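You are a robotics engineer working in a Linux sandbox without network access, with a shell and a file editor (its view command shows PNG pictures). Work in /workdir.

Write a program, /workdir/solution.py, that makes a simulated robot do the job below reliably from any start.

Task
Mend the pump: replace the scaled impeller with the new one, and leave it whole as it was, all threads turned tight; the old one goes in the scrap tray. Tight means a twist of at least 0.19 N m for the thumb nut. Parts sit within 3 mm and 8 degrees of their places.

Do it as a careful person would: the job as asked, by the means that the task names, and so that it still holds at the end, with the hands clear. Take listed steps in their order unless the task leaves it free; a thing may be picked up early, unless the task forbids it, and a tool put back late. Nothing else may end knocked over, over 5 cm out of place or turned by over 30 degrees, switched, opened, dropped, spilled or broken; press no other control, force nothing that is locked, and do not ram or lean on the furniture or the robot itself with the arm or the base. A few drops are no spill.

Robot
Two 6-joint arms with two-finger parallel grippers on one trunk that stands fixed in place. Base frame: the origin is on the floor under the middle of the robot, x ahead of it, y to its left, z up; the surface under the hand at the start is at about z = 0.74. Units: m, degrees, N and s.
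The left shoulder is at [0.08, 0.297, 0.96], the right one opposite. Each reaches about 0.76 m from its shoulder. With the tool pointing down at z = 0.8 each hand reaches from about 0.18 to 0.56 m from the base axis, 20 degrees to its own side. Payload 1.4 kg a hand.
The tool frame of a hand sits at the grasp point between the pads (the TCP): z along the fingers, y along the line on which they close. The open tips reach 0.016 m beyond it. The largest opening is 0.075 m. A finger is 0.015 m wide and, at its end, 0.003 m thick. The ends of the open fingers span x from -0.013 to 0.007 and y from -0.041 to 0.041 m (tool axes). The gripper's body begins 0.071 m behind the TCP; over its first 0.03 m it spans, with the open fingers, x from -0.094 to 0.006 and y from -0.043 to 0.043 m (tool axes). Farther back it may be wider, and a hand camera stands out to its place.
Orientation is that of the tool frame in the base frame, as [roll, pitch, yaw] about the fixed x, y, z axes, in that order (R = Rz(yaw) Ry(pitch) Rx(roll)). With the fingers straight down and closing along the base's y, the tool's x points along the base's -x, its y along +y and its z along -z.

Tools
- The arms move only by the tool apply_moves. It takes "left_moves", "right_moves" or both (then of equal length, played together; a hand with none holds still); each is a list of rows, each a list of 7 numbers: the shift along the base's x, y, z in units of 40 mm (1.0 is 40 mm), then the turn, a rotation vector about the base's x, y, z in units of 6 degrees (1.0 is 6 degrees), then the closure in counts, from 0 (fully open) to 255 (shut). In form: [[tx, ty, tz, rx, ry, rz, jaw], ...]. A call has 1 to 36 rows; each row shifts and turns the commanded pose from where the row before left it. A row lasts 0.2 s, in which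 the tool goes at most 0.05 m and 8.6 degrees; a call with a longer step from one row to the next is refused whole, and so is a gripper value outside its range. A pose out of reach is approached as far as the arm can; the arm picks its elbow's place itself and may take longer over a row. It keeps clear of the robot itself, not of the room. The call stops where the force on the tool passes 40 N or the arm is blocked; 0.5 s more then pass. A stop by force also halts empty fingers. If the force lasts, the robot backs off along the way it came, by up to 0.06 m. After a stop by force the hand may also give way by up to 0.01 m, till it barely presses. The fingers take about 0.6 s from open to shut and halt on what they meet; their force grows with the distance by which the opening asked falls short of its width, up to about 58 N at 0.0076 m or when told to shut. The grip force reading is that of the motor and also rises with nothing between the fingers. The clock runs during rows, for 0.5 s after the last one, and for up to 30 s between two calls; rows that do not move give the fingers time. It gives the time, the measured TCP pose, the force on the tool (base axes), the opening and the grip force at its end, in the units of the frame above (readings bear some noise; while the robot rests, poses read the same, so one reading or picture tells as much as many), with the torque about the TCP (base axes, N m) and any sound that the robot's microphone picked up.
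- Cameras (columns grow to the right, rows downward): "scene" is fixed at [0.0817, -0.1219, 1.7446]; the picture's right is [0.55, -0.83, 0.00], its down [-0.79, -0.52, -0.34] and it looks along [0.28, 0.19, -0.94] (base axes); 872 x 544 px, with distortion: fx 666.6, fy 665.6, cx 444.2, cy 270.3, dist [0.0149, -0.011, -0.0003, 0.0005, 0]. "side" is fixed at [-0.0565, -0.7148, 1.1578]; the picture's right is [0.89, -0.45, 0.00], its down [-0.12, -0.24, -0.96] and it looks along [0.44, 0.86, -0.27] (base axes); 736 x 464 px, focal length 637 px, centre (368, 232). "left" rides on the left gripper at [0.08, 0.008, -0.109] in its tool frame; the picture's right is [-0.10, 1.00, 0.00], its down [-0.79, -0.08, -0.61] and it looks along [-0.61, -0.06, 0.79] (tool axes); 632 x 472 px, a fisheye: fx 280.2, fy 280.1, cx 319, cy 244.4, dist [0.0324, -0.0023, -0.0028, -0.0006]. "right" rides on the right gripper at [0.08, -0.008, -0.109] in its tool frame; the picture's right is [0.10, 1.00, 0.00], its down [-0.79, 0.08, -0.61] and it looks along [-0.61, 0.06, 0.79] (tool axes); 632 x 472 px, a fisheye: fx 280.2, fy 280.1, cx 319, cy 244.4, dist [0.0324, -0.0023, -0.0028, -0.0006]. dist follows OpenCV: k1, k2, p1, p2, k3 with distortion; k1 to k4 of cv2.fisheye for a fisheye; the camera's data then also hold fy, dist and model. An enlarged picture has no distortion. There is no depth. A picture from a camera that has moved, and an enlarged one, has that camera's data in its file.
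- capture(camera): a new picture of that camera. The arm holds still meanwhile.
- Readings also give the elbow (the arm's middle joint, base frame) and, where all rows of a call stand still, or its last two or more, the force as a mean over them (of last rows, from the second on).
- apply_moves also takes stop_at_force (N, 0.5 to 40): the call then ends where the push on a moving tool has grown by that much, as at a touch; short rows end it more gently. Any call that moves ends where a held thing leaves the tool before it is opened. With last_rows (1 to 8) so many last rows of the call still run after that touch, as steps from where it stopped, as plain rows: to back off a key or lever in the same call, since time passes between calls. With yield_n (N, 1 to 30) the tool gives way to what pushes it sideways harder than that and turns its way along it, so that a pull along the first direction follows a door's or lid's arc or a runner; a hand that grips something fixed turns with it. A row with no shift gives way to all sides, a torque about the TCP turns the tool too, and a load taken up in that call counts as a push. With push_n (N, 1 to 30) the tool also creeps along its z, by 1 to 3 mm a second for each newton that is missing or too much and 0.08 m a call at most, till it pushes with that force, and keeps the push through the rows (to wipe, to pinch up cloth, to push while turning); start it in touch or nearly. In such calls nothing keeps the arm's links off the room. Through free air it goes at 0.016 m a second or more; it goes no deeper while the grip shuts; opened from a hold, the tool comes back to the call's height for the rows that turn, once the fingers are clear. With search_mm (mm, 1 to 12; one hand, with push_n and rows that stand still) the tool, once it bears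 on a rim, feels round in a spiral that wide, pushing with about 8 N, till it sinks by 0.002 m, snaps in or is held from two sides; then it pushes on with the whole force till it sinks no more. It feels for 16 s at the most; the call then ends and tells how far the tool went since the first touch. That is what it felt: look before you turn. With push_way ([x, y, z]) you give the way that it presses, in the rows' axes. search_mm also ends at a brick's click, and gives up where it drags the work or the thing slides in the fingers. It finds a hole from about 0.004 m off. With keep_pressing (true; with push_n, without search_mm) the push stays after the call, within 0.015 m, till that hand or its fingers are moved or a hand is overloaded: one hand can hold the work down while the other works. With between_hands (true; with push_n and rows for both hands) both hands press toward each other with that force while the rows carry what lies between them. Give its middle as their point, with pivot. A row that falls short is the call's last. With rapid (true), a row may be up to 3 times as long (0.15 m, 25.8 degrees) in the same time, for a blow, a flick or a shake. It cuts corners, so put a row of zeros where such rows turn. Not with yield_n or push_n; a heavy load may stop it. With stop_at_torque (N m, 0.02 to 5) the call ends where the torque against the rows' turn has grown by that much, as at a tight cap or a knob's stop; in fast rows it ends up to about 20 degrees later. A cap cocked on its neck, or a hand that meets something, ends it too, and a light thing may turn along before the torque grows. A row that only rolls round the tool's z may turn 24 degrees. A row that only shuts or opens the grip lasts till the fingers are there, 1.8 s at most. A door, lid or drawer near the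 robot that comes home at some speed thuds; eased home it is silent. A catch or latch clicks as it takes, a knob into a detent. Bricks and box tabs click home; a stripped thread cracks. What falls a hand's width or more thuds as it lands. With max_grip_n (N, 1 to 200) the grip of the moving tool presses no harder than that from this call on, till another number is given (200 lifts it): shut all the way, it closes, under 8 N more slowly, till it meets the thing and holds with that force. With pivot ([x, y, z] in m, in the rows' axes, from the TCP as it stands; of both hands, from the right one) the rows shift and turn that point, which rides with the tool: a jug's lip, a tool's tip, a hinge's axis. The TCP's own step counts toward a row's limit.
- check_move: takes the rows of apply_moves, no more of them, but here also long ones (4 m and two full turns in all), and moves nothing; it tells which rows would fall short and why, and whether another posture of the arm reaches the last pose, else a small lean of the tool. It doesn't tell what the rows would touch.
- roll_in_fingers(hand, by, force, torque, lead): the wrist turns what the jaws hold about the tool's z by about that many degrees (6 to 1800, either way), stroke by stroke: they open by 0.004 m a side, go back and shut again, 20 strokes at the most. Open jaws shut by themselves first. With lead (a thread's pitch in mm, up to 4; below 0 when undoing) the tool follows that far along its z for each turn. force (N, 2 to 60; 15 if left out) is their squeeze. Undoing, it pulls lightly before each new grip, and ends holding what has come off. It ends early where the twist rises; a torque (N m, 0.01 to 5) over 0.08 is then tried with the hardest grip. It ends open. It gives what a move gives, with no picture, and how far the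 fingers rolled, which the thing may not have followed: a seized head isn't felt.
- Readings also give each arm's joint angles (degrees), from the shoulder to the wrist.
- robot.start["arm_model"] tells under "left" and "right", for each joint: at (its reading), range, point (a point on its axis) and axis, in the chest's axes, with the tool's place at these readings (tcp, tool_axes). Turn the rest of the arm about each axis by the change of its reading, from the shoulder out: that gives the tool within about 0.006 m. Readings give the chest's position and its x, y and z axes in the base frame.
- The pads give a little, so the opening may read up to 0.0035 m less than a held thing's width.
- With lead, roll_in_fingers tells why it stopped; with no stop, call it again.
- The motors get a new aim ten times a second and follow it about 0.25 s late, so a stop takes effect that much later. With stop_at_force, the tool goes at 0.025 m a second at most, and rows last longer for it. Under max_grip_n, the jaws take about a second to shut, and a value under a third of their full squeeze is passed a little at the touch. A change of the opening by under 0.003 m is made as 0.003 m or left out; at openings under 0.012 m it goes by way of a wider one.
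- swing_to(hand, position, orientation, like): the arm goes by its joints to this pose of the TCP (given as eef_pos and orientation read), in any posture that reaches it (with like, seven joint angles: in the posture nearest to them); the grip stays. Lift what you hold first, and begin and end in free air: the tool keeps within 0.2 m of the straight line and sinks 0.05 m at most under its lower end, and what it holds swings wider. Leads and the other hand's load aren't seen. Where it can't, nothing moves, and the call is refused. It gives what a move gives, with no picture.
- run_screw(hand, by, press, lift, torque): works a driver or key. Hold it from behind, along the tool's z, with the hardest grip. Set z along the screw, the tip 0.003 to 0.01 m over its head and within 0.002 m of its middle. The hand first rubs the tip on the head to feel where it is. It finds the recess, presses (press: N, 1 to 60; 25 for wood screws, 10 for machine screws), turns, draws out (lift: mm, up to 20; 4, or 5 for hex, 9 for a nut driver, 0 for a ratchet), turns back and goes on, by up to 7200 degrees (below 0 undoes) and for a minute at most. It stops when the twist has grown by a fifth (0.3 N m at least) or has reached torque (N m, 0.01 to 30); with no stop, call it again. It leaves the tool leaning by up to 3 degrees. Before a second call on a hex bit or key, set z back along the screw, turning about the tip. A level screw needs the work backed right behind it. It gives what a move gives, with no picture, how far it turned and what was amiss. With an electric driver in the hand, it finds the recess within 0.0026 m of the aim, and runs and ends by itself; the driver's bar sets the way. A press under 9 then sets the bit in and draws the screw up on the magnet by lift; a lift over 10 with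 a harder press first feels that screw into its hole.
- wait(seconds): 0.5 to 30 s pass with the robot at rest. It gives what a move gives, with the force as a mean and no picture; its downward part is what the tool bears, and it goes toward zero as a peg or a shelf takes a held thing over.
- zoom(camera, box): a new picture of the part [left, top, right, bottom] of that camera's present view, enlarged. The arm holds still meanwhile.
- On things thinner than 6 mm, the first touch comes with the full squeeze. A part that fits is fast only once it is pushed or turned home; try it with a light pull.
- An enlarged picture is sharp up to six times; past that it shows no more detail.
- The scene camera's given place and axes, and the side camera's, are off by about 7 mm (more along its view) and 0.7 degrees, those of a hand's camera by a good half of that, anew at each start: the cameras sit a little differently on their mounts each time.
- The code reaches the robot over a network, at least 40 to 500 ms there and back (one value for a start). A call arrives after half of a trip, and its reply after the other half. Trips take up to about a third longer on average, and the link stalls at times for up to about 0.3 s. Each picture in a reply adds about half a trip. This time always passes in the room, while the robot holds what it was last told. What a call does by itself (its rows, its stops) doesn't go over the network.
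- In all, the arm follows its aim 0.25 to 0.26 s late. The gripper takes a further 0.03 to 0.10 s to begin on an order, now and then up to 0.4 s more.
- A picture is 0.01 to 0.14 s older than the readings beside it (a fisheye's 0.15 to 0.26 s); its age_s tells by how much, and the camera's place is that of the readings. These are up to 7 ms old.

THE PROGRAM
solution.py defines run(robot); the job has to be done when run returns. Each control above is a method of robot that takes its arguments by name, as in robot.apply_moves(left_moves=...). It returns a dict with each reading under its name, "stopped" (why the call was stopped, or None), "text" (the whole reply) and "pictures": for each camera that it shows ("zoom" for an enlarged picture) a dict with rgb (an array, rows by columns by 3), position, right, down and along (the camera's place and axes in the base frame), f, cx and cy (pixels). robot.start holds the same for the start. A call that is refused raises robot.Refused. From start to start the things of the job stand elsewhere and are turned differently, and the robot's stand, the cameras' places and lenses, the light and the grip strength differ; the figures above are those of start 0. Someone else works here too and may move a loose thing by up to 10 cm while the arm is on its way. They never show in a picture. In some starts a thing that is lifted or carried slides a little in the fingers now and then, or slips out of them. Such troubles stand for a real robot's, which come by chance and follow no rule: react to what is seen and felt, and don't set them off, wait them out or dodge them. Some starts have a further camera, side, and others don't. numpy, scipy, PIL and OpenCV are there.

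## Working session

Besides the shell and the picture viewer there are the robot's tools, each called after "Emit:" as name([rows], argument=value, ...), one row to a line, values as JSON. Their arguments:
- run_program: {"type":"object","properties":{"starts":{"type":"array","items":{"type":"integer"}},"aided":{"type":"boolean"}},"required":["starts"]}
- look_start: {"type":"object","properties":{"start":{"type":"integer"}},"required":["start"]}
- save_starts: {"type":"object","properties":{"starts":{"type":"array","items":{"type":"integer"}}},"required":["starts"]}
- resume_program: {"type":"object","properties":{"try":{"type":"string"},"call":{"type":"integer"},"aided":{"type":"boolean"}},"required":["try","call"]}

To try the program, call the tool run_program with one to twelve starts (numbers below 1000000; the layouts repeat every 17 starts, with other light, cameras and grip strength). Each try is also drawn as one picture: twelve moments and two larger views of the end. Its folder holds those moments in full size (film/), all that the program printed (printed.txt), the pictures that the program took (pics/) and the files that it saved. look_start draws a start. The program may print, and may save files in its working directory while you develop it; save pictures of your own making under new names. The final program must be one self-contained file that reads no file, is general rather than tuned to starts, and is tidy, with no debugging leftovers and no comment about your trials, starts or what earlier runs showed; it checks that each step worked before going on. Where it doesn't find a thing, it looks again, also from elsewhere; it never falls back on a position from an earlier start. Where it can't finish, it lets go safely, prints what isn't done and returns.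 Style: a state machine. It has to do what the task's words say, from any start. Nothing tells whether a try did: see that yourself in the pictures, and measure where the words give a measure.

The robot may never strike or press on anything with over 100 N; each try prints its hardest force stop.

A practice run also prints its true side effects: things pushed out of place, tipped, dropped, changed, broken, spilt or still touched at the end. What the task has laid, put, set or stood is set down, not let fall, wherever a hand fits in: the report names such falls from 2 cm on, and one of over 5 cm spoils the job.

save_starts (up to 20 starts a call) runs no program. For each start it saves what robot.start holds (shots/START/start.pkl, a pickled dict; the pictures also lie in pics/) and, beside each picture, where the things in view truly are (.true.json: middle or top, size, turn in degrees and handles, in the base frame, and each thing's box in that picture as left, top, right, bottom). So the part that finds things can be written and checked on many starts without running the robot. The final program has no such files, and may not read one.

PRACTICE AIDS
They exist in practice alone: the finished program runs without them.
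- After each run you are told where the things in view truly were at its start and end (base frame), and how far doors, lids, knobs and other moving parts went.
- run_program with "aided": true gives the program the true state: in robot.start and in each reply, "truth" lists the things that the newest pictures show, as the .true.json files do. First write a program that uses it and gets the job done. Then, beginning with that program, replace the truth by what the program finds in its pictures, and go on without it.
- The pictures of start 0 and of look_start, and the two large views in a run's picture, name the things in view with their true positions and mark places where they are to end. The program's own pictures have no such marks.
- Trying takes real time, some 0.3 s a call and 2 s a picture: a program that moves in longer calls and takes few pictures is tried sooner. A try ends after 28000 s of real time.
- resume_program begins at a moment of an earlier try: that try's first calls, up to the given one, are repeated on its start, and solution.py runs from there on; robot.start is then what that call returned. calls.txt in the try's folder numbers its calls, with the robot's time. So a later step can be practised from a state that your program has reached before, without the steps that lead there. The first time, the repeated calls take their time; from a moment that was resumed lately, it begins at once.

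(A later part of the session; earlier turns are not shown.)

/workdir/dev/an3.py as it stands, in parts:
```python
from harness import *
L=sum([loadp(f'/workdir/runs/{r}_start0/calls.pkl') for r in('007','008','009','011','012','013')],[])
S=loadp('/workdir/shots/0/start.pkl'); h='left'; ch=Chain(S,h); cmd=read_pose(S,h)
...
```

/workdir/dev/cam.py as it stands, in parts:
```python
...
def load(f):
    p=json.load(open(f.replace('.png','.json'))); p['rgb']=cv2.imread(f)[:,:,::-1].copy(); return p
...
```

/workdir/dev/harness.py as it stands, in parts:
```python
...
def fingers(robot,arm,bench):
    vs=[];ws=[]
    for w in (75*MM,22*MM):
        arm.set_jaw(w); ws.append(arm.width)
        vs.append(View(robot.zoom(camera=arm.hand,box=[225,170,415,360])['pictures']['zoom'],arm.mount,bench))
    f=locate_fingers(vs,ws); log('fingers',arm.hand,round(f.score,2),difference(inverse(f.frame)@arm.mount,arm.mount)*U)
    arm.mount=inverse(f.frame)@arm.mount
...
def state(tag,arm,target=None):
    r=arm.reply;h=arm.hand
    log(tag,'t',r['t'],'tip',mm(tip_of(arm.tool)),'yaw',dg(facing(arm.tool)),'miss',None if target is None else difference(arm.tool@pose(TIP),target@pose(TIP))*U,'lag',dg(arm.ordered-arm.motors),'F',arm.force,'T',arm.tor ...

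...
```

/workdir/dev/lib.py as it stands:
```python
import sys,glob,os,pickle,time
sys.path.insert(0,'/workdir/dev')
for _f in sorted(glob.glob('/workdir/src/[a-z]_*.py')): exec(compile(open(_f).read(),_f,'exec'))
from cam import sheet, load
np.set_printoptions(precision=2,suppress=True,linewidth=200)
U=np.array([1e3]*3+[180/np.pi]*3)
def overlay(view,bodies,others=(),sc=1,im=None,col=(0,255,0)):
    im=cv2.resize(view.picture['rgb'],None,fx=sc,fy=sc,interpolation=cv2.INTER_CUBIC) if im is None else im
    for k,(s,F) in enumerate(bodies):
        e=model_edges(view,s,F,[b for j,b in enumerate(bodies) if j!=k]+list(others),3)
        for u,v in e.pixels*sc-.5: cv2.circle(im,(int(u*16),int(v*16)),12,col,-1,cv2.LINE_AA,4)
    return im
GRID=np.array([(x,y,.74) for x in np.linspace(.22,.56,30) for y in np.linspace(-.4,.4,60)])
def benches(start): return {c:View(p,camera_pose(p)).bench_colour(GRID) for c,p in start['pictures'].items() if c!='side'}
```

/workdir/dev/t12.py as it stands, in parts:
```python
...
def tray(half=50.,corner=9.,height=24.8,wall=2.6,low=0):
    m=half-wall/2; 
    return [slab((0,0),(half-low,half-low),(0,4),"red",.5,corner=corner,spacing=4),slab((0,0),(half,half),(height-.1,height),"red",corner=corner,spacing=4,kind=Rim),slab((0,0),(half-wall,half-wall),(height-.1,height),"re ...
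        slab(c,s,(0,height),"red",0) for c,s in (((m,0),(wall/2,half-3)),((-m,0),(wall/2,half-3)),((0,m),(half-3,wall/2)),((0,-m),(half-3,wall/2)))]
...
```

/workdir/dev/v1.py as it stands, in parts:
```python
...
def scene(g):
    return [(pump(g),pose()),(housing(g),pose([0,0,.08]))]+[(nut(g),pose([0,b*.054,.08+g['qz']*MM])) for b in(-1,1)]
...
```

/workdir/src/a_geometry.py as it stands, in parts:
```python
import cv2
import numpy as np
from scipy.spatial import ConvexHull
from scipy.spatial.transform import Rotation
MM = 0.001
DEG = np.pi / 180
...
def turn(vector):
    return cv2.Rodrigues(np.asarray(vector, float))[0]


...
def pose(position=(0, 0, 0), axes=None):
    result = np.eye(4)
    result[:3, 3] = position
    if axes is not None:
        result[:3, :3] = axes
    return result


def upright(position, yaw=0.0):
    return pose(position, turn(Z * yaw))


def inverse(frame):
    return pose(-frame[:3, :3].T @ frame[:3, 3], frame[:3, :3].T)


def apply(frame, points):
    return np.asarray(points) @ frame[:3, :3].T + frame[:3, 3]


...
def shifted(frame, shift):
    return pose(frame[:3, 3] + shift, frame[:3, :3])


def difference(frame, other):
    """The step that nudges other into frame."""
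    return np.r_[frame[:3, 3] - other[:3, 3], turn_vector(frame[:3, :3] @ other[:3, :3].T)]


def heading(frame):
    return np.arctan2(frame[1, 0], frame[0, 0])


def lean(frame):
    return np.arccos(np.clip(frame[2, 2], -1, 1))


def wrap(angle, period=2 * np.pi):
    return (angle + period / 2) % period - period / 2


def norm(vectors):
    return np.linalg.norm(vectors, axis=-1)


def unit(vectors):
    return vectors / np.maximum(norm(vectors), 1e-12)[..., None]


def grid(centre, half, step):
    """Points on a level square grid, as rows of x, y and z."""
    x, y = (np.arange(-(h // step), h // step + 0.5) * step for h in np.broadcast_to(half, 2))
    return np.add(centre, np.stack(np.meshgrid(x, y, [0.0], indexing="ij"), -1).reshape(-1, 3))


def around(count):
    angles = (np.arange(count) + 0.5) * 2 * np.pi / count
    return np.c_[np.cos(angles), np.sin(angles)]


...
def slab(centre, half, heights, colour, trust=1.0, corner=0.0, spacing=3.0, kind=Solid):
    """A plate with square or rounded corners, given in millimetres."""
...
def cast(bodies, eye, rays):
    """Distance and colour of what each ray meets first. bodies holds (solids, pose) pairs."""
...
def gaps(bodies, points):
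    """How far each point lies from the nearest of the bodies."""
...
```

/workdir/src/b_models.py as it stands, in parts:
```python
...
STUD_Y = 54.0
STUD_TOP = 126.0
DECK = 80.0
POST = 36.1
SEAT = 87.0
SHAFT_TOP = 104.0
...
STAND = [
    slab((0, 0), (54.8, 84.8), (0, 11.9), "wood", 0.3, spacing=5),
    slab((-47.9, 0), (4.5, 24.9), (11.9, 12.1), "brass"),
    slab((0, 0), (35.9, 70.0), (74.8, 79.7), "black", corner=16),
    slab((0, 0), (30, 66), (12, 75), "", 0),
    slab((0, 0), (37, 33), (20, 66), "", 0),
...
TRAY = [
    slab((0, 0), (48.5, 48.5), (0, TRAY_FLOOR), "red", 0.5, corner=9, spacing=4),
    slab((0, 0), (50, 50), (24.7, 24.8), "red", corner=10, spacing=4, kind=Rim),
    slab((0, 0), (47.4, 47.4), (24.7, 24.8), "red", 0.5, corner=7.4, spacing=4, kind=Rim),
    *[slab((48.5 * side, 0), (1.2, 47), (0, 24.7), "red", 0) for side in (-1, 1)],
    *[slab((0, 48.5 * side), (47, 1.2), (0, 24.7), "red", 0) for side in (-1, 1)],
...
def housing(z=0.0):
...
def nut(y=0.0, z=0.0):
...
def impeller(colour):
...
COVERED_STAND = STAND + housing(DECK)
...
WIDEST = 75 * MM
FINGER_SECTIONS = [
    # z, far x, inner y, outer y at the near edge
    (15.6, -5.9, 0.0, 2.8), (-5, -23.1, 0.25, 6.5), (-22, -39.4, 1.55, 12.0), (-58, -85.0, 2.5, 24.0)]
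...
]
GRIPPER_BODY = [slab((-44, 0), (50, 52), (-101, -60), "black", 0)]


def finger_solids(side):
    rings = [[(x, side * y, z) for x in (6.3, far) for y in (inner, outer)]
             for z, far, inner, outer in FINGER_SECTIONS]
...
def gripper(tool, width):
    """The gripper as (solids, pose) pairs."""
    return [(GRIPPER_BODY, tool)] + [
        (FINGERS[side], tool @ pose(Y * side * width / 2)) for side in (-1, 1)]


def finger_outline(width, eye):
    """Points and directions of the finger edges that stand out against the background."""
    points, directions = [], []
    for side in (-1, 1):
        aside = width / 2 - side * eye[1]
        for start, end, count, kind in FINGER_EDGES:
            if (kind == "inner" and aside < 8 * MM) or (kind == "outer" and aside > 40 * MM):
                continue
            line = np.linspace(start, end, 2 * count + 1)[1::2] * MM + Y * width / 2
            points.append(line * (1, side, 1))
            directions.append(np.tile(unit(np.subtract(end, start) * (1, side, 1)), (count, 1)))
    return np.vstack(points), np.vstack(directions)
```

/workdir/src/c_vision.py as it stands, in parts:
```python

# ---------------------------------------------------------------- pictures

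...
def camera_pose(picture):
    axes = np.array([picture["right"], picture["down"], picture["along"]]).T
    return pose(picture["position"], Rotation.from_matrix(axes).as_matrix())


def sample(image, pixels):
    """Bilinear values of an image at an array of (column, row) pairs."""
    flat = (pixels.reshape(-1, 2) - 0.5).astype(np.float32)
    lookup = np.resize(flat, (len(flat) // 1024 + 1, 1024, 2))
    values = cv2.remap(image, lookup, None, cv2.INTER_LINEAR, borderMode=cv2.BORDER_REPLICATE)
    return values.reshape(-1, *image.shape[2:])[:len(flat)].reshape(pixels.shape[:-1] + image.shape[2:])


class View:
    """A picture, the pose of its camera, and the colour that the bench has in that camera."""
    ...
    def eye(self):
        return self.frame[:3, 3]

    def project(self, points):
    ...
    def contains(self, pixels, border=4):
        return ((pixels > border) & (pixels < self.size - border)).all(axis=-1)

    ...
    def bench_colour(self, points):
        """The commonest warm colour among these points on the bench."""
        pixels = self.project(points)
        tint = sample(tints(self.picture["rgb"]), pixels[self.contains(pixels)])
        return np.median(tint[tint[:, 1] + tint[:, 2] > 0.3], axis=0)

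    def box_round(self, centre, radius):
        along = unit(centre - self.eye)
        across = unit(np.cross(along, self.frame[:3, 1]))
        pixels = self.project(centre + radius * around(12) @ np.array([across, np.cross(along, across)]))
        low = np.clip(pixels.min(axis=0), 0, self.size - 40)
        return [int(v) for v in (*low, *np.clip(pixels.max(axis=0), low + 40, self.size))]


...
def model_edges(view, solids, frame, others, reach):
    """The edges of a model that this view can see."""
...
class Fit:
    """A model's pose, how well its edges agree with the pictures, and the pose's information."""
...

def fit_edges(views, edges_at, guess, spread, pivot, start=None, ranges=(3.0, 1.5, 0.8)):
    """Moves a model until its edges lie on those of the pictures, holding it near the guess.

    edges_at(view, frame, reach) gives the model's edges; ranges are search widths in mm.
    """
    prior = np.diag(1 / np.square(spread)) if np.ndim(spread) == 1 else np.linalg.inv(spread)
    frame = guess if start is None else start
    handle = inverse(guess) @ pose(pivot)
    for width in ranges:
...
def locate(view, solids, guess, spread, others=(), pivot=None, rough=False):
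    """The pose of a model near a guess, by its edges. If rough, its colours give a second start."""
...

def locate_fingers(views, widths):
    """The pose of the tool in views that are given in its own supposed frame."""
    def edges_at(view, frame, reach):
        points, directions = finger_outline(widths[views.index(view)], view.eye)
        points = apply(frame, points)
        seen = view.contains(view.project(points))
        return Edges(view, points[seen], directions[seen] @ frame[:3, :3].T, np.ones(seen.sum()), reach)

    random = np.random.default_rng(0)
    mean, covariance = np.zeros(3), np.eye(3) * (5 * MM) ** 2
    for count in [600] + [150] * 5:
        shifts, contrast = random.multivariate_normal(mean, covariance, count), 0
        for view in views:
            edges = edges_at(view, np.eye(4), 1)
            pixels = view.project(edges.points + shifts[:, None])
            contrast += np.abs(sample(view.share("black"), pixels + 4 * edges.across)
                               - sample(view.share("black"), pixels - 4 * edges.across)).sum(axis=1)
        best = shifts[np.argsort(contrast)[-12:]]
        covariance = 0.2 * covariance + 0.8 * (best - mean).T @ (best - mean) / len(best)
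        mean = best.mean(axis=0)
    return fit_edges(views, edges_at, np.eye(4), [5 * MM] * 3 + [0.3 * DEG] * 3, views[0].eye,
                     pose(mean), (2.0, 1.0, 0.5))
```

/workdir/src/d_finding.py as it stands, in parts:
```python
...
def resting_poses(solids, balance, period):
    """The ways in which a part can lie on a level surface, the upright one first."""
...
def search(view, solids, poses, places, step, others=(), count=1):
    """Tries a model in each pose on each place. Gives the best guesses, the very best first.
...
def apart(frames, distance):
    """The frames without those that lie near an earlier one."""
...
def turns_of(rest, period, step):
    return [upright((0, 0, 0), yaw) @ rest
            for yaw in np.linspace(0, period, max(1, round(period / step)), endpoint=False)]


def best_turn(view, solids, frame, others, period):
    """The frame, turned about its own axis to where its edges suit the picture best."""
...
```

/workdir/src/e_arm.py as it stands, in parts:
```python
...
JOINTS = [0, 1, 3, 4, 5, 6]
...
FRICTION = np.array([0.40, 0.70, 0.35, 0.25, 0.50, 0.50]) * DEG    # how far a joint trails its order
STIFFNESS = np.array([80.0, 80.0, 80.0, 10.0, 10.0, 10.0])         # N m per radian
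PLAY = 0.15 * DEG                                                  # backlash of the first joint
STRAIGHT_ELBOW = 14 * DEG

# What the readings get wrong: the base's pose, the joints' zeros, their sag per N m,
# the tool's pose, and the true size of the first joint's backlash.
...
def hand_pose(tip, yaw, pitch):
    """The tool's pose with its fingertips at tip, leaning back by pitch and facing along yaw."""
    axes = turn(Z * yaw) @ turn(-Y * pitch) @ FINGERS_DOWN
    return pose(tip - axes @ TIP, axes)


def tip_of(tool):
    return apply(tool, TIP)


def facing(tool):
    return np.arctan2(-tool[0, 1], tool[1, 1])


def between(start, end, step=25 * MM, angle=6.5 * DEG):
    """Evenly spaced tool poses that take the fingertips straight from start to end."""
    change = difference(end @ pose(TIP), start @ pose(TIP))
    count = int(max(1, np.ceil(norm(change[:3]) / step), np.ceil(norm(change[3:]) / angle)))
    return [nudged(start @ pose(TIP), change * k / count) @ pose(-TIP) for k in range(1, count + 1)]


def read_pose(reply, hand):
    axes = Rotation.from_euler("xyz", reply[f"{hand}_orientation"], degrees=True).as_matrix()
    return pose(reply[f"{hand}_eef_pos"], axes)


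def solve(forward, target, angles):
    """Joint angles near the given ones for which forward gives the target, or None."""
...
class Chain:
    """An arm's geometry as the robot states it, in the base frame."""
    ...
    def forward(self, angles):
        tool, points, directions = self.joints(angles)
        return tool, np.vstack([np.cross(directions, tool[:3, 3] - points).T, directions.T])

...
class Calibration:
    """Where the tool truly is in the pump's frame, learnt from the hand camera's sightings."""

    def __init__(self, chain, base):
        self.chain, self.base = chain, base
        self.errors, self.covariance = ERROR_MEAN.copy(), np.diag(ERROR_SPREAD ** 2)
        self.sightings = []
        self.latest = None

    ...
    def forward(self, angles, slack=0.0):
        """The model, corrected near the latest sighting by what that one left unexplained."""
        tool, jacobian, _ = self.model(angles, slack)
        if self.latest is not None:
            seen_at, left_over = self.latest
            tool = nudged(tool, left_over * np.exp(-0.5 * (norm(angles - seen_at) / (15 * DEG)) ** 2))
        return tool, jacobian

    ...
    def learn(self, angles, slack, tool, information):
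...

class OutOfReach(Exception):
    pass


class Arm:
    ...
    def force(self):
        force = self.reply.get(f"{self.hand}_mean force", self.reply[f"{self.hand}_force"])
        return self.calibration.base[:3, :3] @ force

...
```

```bash
cd /workdir
python - <<'EOF'
p='src/e_arm.py'; s=open(p).read()
a=s.index('class OutOfReach')
s=s[:a]+'''class Trouble(Exception):
    """A step did not go as planned."""


class Arm:
    """Moves one arm in the pump's frame, allowing for its friction and its false readings."""

    def __init__(self, robot, name):
        start = robot.start
        self.robot, self.name = robot, name
        self.chain = Chain(start, name)
        self.calibration = Calibration(self.chain)
        self.link = np.radians(start[f"{name}_joint angles"][0])
        self.read(start)
        self.rest()
        self.bias, self.jaw = np.zeros(6), 0.0

    def read(self, reply):
        self.reply = reply
        coarse = np.radians(reply[f"{self.name}_joint angles"])[JOINTS]
        tool, jacobian = self.chain.forward(coarse)
        weighted = jacobian.T / np.repeat([0.06 * MM, 0.04 * DEG], 3) ** 2
        self.motors = coarse + np.linalg.solve(weighted @ jacobian + np.eye(6) / (0.04 * DEG) ** 2,
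                                               weighted @ difference(read_pose(reply, self.name), tool))
        self.link = np.clip(self.link, self.motors[0] - PLAY, self.motors[0] + PLAY)
        self.slack = (self.link - self.motors[0]) / PLAY
        self.angles = np.r_[self.link, self.motors[1:]]
        self.width = reply[f"{self.name}_width"]

    def rest(self):
        """Notes that the robot's order is the pose that it reads, as it is after a stop."""
        self.order = read_pose(self.reply, self.name)
        self.ordered, self.aim, self.way = self.motors.copy(), self.angles.copy(), np.zeros(6)

    @property
    def tool(self):
        return self.calibration.forward(self.angles, self.slack)[0]

    @property
    def twist(self):
        return self.reply[f"{self.name}_wrist_torque"][2]

    @property
    def shoulder(self):
        return apply(self.calibration.base, self.chain.points[0])

    def bearing(self, point):
        """The direction from the shoulder to a point."""
        return np.arctan2(*(point - self.shoulder)[1::-1])

    def reach(self, tool, near=None):
        """Joint angles for a tool pose, or None if it is out of reach."""
        if near is None:
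            bearing = self.bearing(tip_of(tool))
            near = np.r_[heading(self.calibration.base) - bearing, BENT_ARM, wrap(facing(tool) - bearing)]
        angles = solve(self.calibration.forward, tool, near)
        return angles if angles is not None and self.chain.room(angles) > 2 * DEG else None

    def route(self, tools):
        angles, path = self.aim, []
        for tool in tools:
            angles = self.reach(tool, angles)
            if angles is None:
                raise Trouble("a pose is out of reach")
            path.append(angles)
        return path

    def crossing(self, start, end):
        """A path between two postures on which the fingertips go straight."""
        first, last = (tip_of(self.calibration.forward(angles)[0]) for angles in (start, end))
        count = int(max(norm(last - first) / (40 * MM), np.abs(end - start).max() / (8 * DEG))) + 1
        path = []
        for share in np.arange(1, count + 1) / count:
            angles = start + share * (end - start)
            tool = self.calibration.forward(angles)[0]
            straight = self.reach(shifted(tool, first + share * (last - first) - tip_of(tool)), angles)
            path.append(angles if straight is None else straight)
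        return path

    def send(self, orders, jaws=None, **options):
        """Plays joint orders as rows of tool steps."""
        rows = []
        for angles, jaw in zip(orders, jaws or [self.jaw] * len(orders)):
            end = self.chain.forward(angles)[0]
            step = difference(end, self.order)
            size = max(norm(step[:3]) / 0.048, norm(step[3:]) / (8.4 * DEG))
            count = int(size / (3 if options.get("rapid") else 1)) + 1
            rows += [[*map(float, step / count / np.repeat([0.04, 6 * DEG], 3)), float(jaw)]] * count
            self.order, self.ordered, self.jaw = end, angles, jaw
        for first in range(0, len(rows), 36):
            self.read(self.robot.apply_moves(**{f"{self.name}_moves": rows[first:first + 36]}, **options))
            if self.reply["stopped"]:
                self.rest()
                raise Trouble(self.reply["stopped"])

    def orders_for(self, path):
        """Orders that lead each joint along the path, ahead of it by its friction."""
        orders = []
        for angles in path:
            moves = np.abs(angles - self.aim) > 0.04 * DEG
            self.way = np.where(moves, np.sign(angles - self.aim), self.way)
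            self.aim = np.where(moves, angles, self.aim)
            self.link = self.aim[0] if moves[0] else self.link
            orders.append(self.aim + self.bias + self.way * FRICTION)
        return orders

    def follow(self, path, free=True):
        """Passes through postures. In free air, what is left over teaches the joints' bias."""
        start = self.angles
        self.send(self.orders_for(path))
        if free:
            self.bias = self.bias + 0.5 * (np.abs(self.angles - start) > 1 * DEG) * (self.aim - self.angles)

    def move(self, tool, free=True, step=25 * MM):
        self.follow(self.route(between(self.tool, tool, step)), free)

    def lead_for(self, force):
        """How far the joints' orders must lead for the fingertips to bear with this force."""
        tool, jacobian = self.calibration.forward(self.aim)
        return jacobian.T @ np.r_[force, np.cross(tip_of(tool) - tool[:3, 3], force)] / STIFFNESS

    def align(self, point, place, yaw, lever=0.0, within=0.3 * MM):
        """Turns the wrist until lowering the shoulder joint will bring a point of the tool to its place.

        The tool's yaw counts as an error at the given lever. Gives the shoulder joint's share.
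        """
        for _ in range(12):
            tool, jacobian = self.calibration.forward(self.angles, self.slack)
            now = apply(tool, point)
            slopes = np.vstack([jacobian[:3] + np.cross(jacobian[3:].T, now - tool[:3, 3]).T, jacobian[5]])
            yaw_miss = wrap(yaw - facing(tool))
            used = [1, 3, 4, 5] if abs(yaw_miss) * lever > 1.5 * within else [1, 3, 4]
            left = np.zeros(6)
            left[used] = np.linalg.solve(slopes[:len(used), used], np.r_[place - now, yaw_miss][:len(used)])
            misses = np.abs(left) * np.r_[0, 0, 0, norm(slopes[:3, 3:5].T), lever]
            moves, way = misses > within, np.sign(left)
            if norm(misses) < 1.3 * within or not moves.any():
                break
            step = left + way * np.where(way == self.way, 0, 1.3 * FRICTION)
            self.way, self.aim = np.where(moves, way, self.way), np.where(moves, self.angles + left, self.aim)
            self.send([self.ordered + moves * step])
        return left[1]

    def set_jaw(self, width, **options):
        self.send([self.ordered], [jaw_for(width)], **options)


def jaw_for(width):
    return float(np.clip(255 * (1 - width / WIDEST), 0, 255))
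'''
s=s.replace('''    def __init__(self, chain, base):
        self.chain, self.base = chain, base
''','''    def __init__(self, chain):
        self.chain, self.base = chain, np.eye(4)
''')
s=s.replace("STRAIGHT_ELBOW = 14 * DEG\n","STRAIGHT_ELBOW = 14 * DEG\nBENT_ARM = np.array([45, 75, 55, 90]) * DEG\n")
s=s.replace('''def between(start''','''def pitch_of(tool):
    return np.arctan2(-tool[2, 0], -tool[2, 2])


def between(start''')
open(p,'w').write(s)

p='src/b_models.py'; s=open(p).read()
s=s.replace('''def finger_outline(''','''def finger_points(width):
    """Points all over the ends of both fingers."""
    sections, heights = np.array(FINGER_SECTIONS[::-1]), np.arange(16.0, -59, -4)
    far, inner, outer = (np.interp(heights, sections[:, 0], sections[:, k]) for k in (1, 2, 3))
    finger = np.vstack([np.c_[6.3 + share * (far - 6.3), y, heights]
                        for share in np.linspace(0, 1, 4) for y in (inner, outer)]) * MM + Y * width / 2
    return np.vstack([finger, finger * (1, -1, 1)])


def finger_outline(''')
s=s.replace('''GRIPPER_BODY = [slab((-44, 0), (50, 52), (-101, -60), "black", 0)]
''','''GRIPPER_BODY = [slab((-44, 0), (50, 52), (-101, -60), "black", 0)]
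BODY_POINTS = np.vstack([
    grid((-44, 0, -71), (50, 50), 12.5), grid((-44, 0, -120), (50, 50), 25), grid((-44, 0, -190), (50, 50), 25),
    grid((82, 0, -104), (16, 24), 8), grid((90, 0, -130), (16, 24), 8)]) * MM
''')
open(p,'w').write(s)
EOF
cat > src/f_world.py <<'EOF'

# ---------------------------------------------------------------- what is known of the bench

BENCH_HEIGHT = 0.74
FITS = 0.7                  # the share of a model's edges that a picture must show
NUT_ON_THREAD = 122.2 * MM  # the highest that a nut sits on its stud
THREAD_PITCH = 1.0 * MM


class Grip:
    """A place on a part's axis where the fingers take it, given in millimetres."""

    def __init__(self, height, width, depth, opening, turn_by=0.0):
        self.height, self.width, self.depth, self.opening = np.array([height, width, depth, opening]) * MM
        self.turn_by = turn_by


class Shape:
    """A kind of part. It looks the same after a turn by period; a round one has period 0."""

    def __init__(self, solids, period, balance=0.0, grips=()):
        self.solids, self.period, self.grips = solids, period, grips
        self.corners = np.vstack([solid.corners for solid in solids])
        self.radius, self.height = norm(self.corners[:, :2]).max(), self.corners[:, 2].max()
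        self.balance = Z * balance * MM
        self.rests = resting_poses(solids, self.balance, period) if grips else [np.eye(4)]

    def poses(self, tolerance):
        """Resting poses, so close in yaw that the outline is never off by more than tolerance."""
        return [frame for rest in self.rests for frame in turns_of(
            rest, self.period if abs(rest[2, 2]) > 0.99 else 2 * np.pi, 2 * tolerance / self.radius)]


NUT = Shape(nut(), 0, 9.3, [Grip(10.3, 25.9, 4.8, 38)])
HOUSING = Shape(housing(), 2 * np.pi, 25, [Grip(50, 30, 9, 44)])
IMPELLER_GRIPS = [Grip(20, 17, 3.5, 30, 45 * DEG)]
OLD_IMPELLER = Shape(impeller("brown"), 90 * DEG, 8, IMPELLER_GRIPS)
NEW_IMPELLER = Shape(impeller("white"), 90 * DEG, 8, IMPELLER_GRIPS)


class Part:
    """A thing that can move. Its frame is None while its whereabouts are not known.

    It meets its stud or shaft with its underside at the height entry, and is at home on seat.
    """

    def __init__(self, name, shape, seat=None, entry=0.0, parking=(0, 0), fitted=False):
        self.name, self.shape, self.solids = name, shape, shape.solids
        self.seat = None if seat is None else pose(np.multiply(seat, MM))
        self.entry, self.parking = entry * MM, np.r_[parking, 0] * MM
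        self.frame = self.seat if fitted else None
        self.last_seen = self.frame
        self.holder = None

    @property
    def middle(self):
        return apply(self.frame, Z * self.shape.height / 2)

    @property
    def mounted(self):
        if self.frame is None or self.seat is None or self.holder:
            return False
        offset = difference(self.frame, self.seat)
        return (norm(offset[:2]) < 4 * MM and -5 * MM < offset[2] and self.frame[2, 3] < self.entry + 2 * MM
                and lean(self.frame) < 10 * DEG and (not self.shape.period or abs(self.yaw_miss) < 10 * DEG))

    @property
    def yaw_miss(self):
        return wrap(heading(self.frame), self.shape.period)

    @property
    def seated(self):
        return self.mounted and self.frame[2, 3] < self.seat[2, 3] + 1.5 * MM


class BenchMap:
    """Where the bench is bare, and how high the things on it that are not known may be."""

    STEP, HALF = 5 * MM, np.array([0.40, 0.60])

    def __init__(self, view, bodies):
        places = grid((0, 0, 0), self.HALF, self.STEP)
        self.corner = places[0]
        size = tuple(self.cells(places[-1]) + 1)
        pixels = view.project(places)
        wood = (sample(view.share("wood") + view.share("brown"), pixels) > 0.5).reshape(size)
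        known = np.isfinite(cast(bodies, view.eye, unit(places - view.eye))[0]).reshape(size)
        bare = wood & ~known & view.contains(pixels).reshape(size)
        known = cv2.dilate(known.astype(np.uint8), np.ones((5, 5), np.uint8)) > 0
        strange = cv2.morphologyEx((~wood & ~known).astype(np.uint8), cv2.MORPH_CLOSE, np.ones((7, 7), np.uint8))
        self.room = cv2.distanceTransform(bare.astype(np.uint8), cv2.DIST_L2, 5) * self.STEP
        self.height = np.minimum(cv2.distanceTransform(strange, cv2.DIST_L2, 5) * self.STEP * 2.5, 0.3)

    def cells(self, points):
        return np.round((points - self.corner)[..., :2] / self.STEP).astype(int)

    def look_up(self, layer, points):
        return layer[tuple(np.clip(self.cells(points), 0, np.array(layer.shape) - 1).T)]

    def block(self, points):
        """Notes that these points are not bare."""
        places = grid((0, 0, 0), self.HALF, self.STEP)
        self.room = np.minimum(self.room, cKDTree(points).query(places)[0].reshape(self.room.shape))


class World:
    """The pump's parts, the tray and the bench, in the pump's frame."""

    def __init__(self):
        self.nuts = [Part("thumb nut", NUT, (0, STUD_Y * side, DECK + POST), STUD_TOP, (-120, 115 * side), True)
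                     for side in (1, -1)]
        self.housing = Part("housing", HOUSING, (0, 0, DECK), STUD_TOP, (-180, 0), True)
        self.old = Part("scaled impeller", OLD_IMPELLER, (0, 0, SEAT), SHAFT_TOP, (-130, 50), True)
        self.new = Part("new impeller", NEW_IMPELLER, (0, 0, SEAT), SHAFT_TOP, (-130, -50))
        self.tray = Part("scrap tray", Shape(TRAY, 90 * DEG))
        self.parts = [self.tray, self.housing, *self.nuts, self.old, self.new]
        self.bench = None

    def bodies(self, without=()):
        return [(STAND, np.eye(4))] + self.loose_bodies(without)

    def loose_bodies(self, without=()):
        return [(part.solids, part.frame) for part in self.parts
                if part.frame is not None and not part.holder and part not in without]

    def landmark(self):
        """The solids that stand fast, and the bodies that may hide them."""
        if self.housing.seated:
            return COVERED_STAND, self.loose_bodies([self.housing])
        return STAND, self.loose_bodies()

    def surface(self, places, part):
        """The places, raised onto the highest thing that stands there."""
        above = 100 * Z
        rays = unit(places * (1, 1, 0) - above)
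        depth = cast([(STAND[:3], np.eye(4))] + self.loose_bodies([part]), above, rays)[0]
        return np.c_[places[:, :2], np.maximum(above[2] + depth * rays[:, 2], 0)]

    def spots(self, part, count=5):
        """Bare places on the bench that are far enough from everything, the handiest first."""
        places = grid(part.parking, (0.15, 0.30), 15 * MM)
        room = self.bench.look_up(self.bench.room, places) - part.shape.radius
        distance = np.minimum(*(gaps(self.bodies([part]), places + Z * z) for z in (2 * MM, 20 * MM)))
        crowding = np.maximum(0, 20 * MM - room) + np.maximum(0, 50 * MM + part.shape.radius - distance)
        cost = norm(places - part.parking) + 8 * crowding
        order = [k for k in np.argsort(cost) if room[k] > 5 * MM and distance[k] > part.shape.radius + 15 * MM]
        return [frame[:3, 3] for frame in apart([pose(places[k]) for k in order[:200]], 40 * MM)[:count]]

    @property
    def scrapped(self):
        if self.old.frame is None or self.tray.frame is None or self.old.holder:
            return False
        inside = apply(inverse(self.tray.frame), self.old.middle)
        return np.abs(inside[:2]).max() < 36 * MM and inside[2] < 30 * MM


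def identify(view, part, centre, radius, world, hidden_by=()):
    """The best fit of a part that lies, in any way, about centre."""
    others = world.bodies([part]) + list(hidden_by)
    step = max(2 * MM, radius / 12)
    places = world.surface(grid(centre, radius, step), part)
    guesses = search(view, part.solids, part.shape.poses(step + 2 * MM), places, step, others)[:6]
    if part.seat is not None and norm((centre - part.seat[:3, 3])[:2]) < radius + 10 * MM:
        guesses += heights_on_seat(part)
    spread = np.r_[4 * MM, 4 * MM, 2 * MM, 4 * DEG, 4 * DEG, 10 * DEG]
    fits = [refine(view, part, guess, spread, others) for guess in guesses]
    return max(fits, key=lambda fit: fit.score, default=Fit(None))


def heights_on_seat(part):
    return [shifted(part.seat, Z * rise) for rise in np.arange(0, part.entry - part.seat[2, 3], 3 * MM)[:5]]


def refine(view, part, guess, spread, others, rough=False):
    """Fits a part near a guess. A fit that rests on few edges counts for less."""
    pivot = apply(guess, Z * part.shape.height / 2)
    fit = locate(view, part.solids, guess, spread, others, pivot, rough)
    if part.shape.period == 90 * DEG and part.shape.grips and fit.score > 0.4:
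        turned = best_turn(view, part.solids, fit.frame, others, part.shape.period)
        if norm(difference(turned, fit.frame)[3:]) > 3 * DEG:
            fit = max(fit, locate(view, part.solids, turned, spread, others, pivot), key=lambda fit: fit.score)
    in_full = model_edges(view, part.solids, fit.frame, (), 1).trust.sum()
    fit.score *= min(1, fit.points / max(0.45 * in_full, 15))
    return fit
EOF
sed -i 's/from scipy.spatial import ConvexHull/from scipy.spatial import ConvexHull, cKDTree/' src/a_geometry.py
cd dev; python -c "
from lib import *
print(pitch_of(hand_pose(np.zeros(3),.7,.3)), len(NUT.poses(.004)),len(HOUSING.poses(.004)),len(NEW_IMPELLER.poses(.004)),len(finger_points(.03)),len(BODY_POINTS))"
```

```text
0.3 22 980 59 304 201
```

```bash
cd /workdir; python - <<'EOF'
p='src/f_world.py'; s=open(p).read()
a=s.index('    def poses(self'); b=s.index('NUT = Shape')
s=s[:a]+'''    def turns(self, rest, tolerance):
        """A resting pose in so many yaws that the outline is never off by more than tolerance."""
        return turns_of(rest, self.period if abs(rest[2, 2]) > 0.99 else 2 * np.pi, 2 * tolerance / self.radius)


'''+s[b:]
a=s.index('def identify'); b=s.index('def heights_on_seat')
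s=s[:a]+'''def identify(view, part, centre, radius, world, hidden_by=(), rests=None):
    """The best fit of a part that lies about centre, in any of the given resting poses."""
    others = world.bodies([part]) + list(hidden_by)
    step = max(2 * MM, radius / 16)
    places = world.surface(grid(centre, radius, step), part)
    spread = np.r_[4 * MM, 4 * MM, 2 * MM, 4 * DEG, 4 * DEG, 10 * DEG]
    best = Fit(None)
    if part.seat is not None and norm((centre - part.seat[:3, 3])[:2]) < radius + 10 * MM:
        best = max((refine(view, part, guess, spread / 3, others) for guess in heights_on_seat(part)), key=SCORE)
    for rest in rests or part.shape.rests:
        if best.score > SURE:
            break
        poses = part.shape.turns(rest, step + 0.08 * part.shape.radius)
        guesses = search(view, part.solids, poses, places - rest[:3, 3] * (1, 1, 0), step, others)[:3]
        best = max([best] + [refine(view, part, guess, spread, others, step > 3 * MM) for guess in guesses], key=SCORE)
    return best


'''+s[b:]
s=s.replace("key=lambda fit: fit.score","key=SCORE")
s=s.replace('''FITS = 0.7                  # the share of a model's edges that a picture must show
''','''FITS, SURE = 0.7, 0.85      # the share of a model's edges that a picture must show
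''')
s=s.replace('''self.rests = resting_poses(solids, self.balance, period) if''','''self.rests = resting_poses(solids, self.balance, period)[:13] if''')
s=s.replace('''        self.turn_by = turn_by

''','''        self.turn_by = turn_by

    def tool(self, frame, yaw, pitch):
        return hand_pose(apply(frame, Z * self.height), yaw, pitch) @ pose(Z * self.depth)

    def tools(self, frame):
        """The tool poses that take a part which lies so. The fingers close level and across its axis."""
        if lean(frame) < 10 * DEG or lean(frame) > 170 * DEG:
            yaws = heading(frame) + self.turn_by + np.arange(0, 360, 90 if self.turn_by else 15) * DEG
        else:
            yaws = np.arctan2(frame[1, 2], frame[0, 2]) + np.array([0, np.pi])
        pitches = np.arange(5, 46, 5) if lean(frame) < 10 * DEG else np.arange(-40, 56, 5)
        return [self.tool(frame, yaw, pitch) for yaw in yaws for pitch in pitches * DEG]

''')
open(p,'w').write(s)
p='src/c_vision.py'; s=open(p).read()
s=s.replace("key=lambda fit: fit.score","key=SCORE")
s=s.replace('''def fit_edges(views''','''SCORE = attrgetter("score")


def fit_edges(views''')
open(p,'w').write(s)
p='src/a_geometry.py'; s=open(p).read()
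s=s.replace("import cv2\n","from enum import Enum, auto\nfrom operator import attrgetter\n\nimport cv2\n")
open(p,'w').write(s)
p='src/e_arm.py'; s=open(p).read()
s=s.replace('''    def route(self, tools):
        angles, path = self.aim, []
''','''    def route(self, tools, start=None):
        angles, path = self.aim if start is None else start, []
''')
open(p,'w').write(s)
EOF
cat > src/g_hand.py <<'EOF'

# ---------------------------------------------------------------- cameras and hands

BENCH_POINTS = grid((0.39, 0, BENCH_HEIGHT), (0.17, 0.4), 0.012)
PUMP_TOP = 142 * MM
HOVER = 45 * MM
RUNNING_GRIP, TIGHTENING_GRIP, FULL_GRIP = 25, 42, 200     # N
TIGHT_TWIST = 0.40      # N m as read, of which the wrist's friction makes up about 0.1


class Camera:
    """A camera of the robot. Its frame is given in the pump's frame."""

    def __init__(self, robot, name):
        self.robot, self.name = robot, name
        self.picture = robot.start["pictures"][name]
        self.frame = camera_pose(self.picture)
        self.bench = View(self.picture, self.frame).bench_colour(BENCH_POINTS)

    def overview(self):
        return View(self.robot.capture(camera=self.name)["pictures"][self.name], self.frame, self.bench)

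    def look(self, centre, radius):
        box = View(self.picture, self.frame).box_round(centre, radius)
        return View(self.robot.zoom(camera=self.name, box=box)["pictures"]["zoom"], self.frame, self.bench)

    def body(self):
        return []


class HandCamera(Camera):
    def __init__(self, hand):
        self.hand = hand
        self.mount = np.eye(4)
        super().__init__(hand.robot, hand.name)

    @property
    def frame(self):
        return self.hand.tool @ self.mount

    @frame.setter
    def frame(self, frame):
        self.mount = inverse(read_pose(self.hand.reply, self.name)) @ frame

    def body(self):
        hand = self.hand
        return gripper(hand.tool, hand.width) + ([(hand.part.solids, hand.carried)] if hand.part else [])

    def find_mount(self):
        """Learns from the outline of the fingers, open and nearly shut, how the camera sits on the hand."""
        views, widths = [], []
        for width in (WIDEST, 22 * MM):
            self.hand.set_jaw(width)
            view = self.look(apply(self.hand.tool, (-0.008, 0, -0.002)), 50 * MM)
            views.append(View(view.picture, self.mount, self.bench))
            widths.append(self.hand.width)
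        fit = locate_fingers(views, widths)
        if fit.score > 0.6:
            self.mount = inverse(fit.frame) @ self.mount
        return fit.score > 0.6


class Hand(Arm):
    """An arm with its gripper and camera, and what they can do with a part."""

    def __init__(self, robot, name, world):
        super().__init__(robot, name)
        self.world, self.side = world, 1 if name == "left" else -1
        self.camera = HandCamera(self)
        self.part = self.hold = self.grip = None
        self.parked = self.calibrated = False

    @property
    def carried(self):
        return self.tool @ self.hold

    # ------------------------------------------------------------ getting about

    def station(self, x, y, z, yaw, pitch):
        """A tool pose that is given in the base frame for the left hand, and mirrored for the right."""
        tip = np.array([x, self.side * y, BENCH_HEIGHT + z])
        return self.calibration.base @ hand_pose(tip, self.side * yaw * DEG, pitch * DEG)

    def raised(self, tool, hanging=0.0):
        """The pose, high enough to pass over the pump with a part that hangs so far below the fingertips."""
        bench = apply(self.calibration.base, Z * BENCH_HEIGHT)[2]
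        return shifted(tool, Z * max(0, bench + PUMP_TOP + 20 * MM + hanging - tip_of(tool)[2]))

    def go(self, tool, width=None):
        """Goes up, across and down to a pose."""
        here, hanging = self.tool, 5 * MM
        if self.part:
            hanging = tip_of(here)[2] - apply(self.carried, self.part.shape.corners)[:, 2].min()
        path = [self.aim]
        for step in between(here, self.raised(here, hanging), 35 * MM):
            angles = self.reach(step, path[-1])
            path += [] if angles is None else [angles]
        over = self.raised(tool, hanging)
        arrival = self.reach(over)
        if arrival is None:
            raise Trouble("a pose is out of reach")
        path = path[1:] + self.crossing(path[-1], arrival)
        if norm(over[:3, 3] - tool[:3, 3]) > MM:
            path += self.route(between(over, tool, 30 * MM), arrival)
        self.jaw, self.parked = self.jaw if width is None else jaw_for(width), False
        self.follow(path)

    def park(self):
        if not self.parked:
            self.go(self.station(0.25, 0.5, 0.24, 45, 10))
            self.parked = True

    def awkwardness(self, tool):
        """A quick lower bound of strain."""
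        tip = tip_of(tool)
        return (((pitch_of(tool) - 15 * DEG) / (20 * DEG)) ** 2
                + (wrap(facing(tool) - self.bearing(tip)) / (70 * DEG)) ** 2
                + (max(0, norm((tip - self.shoulder)[:2]) - 0.44) / 0.07) ** 2)

    def strain(self, tool, part, grip):
        """How hard it is to bring the open fingers down to a pose; infinite where it cannot be done."""
        angles = self.reach(tool)
        over = None if angles is None else self.reach(self.raised(tool, grip.height), angles)
        if over is None:
            return np.inf
        fingers, body = apply(tool, finger_points(grip.opening)), apply(tool, BODY_POINTS)
        bodies = self.world.bodies([part])
        clear = min(min(gaps(bodies, fingers + Z * rise).min(), gaps(bodies, body + Z * rise).min() - 8 * MM)
                    for rise in (0, 25 * MM, 50 * MM))
        if clear < MM or fingers[:, 2].min() < MM or body[:, 2].min() < 12 * MM:
            return np.inf
        points = np.vstack([fingers, body])
        clutter = (self.world.bench.look_up(self.world.bench.height, points) - points[:, 2]).max()
        return (self.awkwardness(tool) + (max(0, 45 * DEG - min(angles[2], over[2])) / (12 * DEG)) ** 2
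                + (max(0, 8 * MM - clear) / (3 * MM)) ** 2 + max(0, clutter) / (4 * MM))

    def best_goal(self, part, grip, hold, goals, limit=np.inf):
        """Of (penalty, frame) goals for a part that is held so, the cheapest one under limit, and its cost."""
        best, reverse = None, inverse(hold)
        for bound, penalty, goal in sorted(((penalty + self.awkwardness(goal @ reverse), penalty, goal)
                                            for penalty, goal in goals), key=lambda option: option[0])[:40]:
            if bound >= limit:
                break
            cost = penalty + self.strain(goal @ reverse, part, grip)
            if cost < limit:
                best, limit = goal, cost
        return best, limit

    # ------------------------------------------------------------ seeing

    def sight(self):
        """Learns from a picture of the pump where the hand truly is."""
        solids, others = self.world.landmark()
        tool, doubt = self.tool, self.calibration.doubt(self.angles)
        unsure = np.sqrt(np.trace(doubt[:3, :3]))
        view = self.camera.look(Z * 80 * MM, 85 * MM + unsure)
        fit = locate(view, solids, np.eye(4), doubt, others + self.camera.body(), tool[:3, 3], unsure > 4 * MM)
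        if fit.score > 0.62 and fit.points > 120:
            self.calibration.learn(self.angles, self.slack, inverse(fit.frame) @ tool, fit.information)
            return True
        return False

    def calibrate(self):
        """Finds the camera's seat on the hand, and sights the pump from several sides."""
        for x, y, yaw in ((0.30, 0.14, -70), (0.30, 0.22, -50), (0.33, 0.05, -90)):
            self.go(self.station(x, y, 0.17, yaw, 10))
            if self.camera.find_mount():
                break
        bearing, sightings = self.bearing(np.zeros(3)), 0
        for distance, yaw, height in ((70, -20, 200), (50, 40, 190), (40, -50, 180), (90, 0, 220), (60, 20, 230)):
            way = turn(Z * (bearing + self.side * yaw * DEG / 2)) @ X
            tool = hand_pose((Z * height - way * distance) * MM, bearing + self.side * yaw * DEG, 20 * DEG)
            if sightings < 3 and self.reach(tool) is not None:
                self.go(tool, 60 * MM)
                sightings += self.sight()
        if sightings < 2:
            raise Trouble(f"the {self.name} camera does not make out the pump")
        self.calibrated = True

    def spot(self, part):
        """Looks for a part where it is thought to be, and then all round there."""
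        shape, others = part.shape, self.world.bodies([part]) + self.camera.body()
        view = self.camera.look(part.middle, shape.radius + 18 * MM)
        if part.mounted:
            spread = np.r_[1 * MM, 1 * MM, 2 * MM, 1 * DEG, 1 * DEG, 2 * DEG]
            guesses = [part.frame] + heights_on_seat(part)
        else:
            tilt = 0.7 * DEG if lean(part.frame) < 3 * DEG else 5 * DEG
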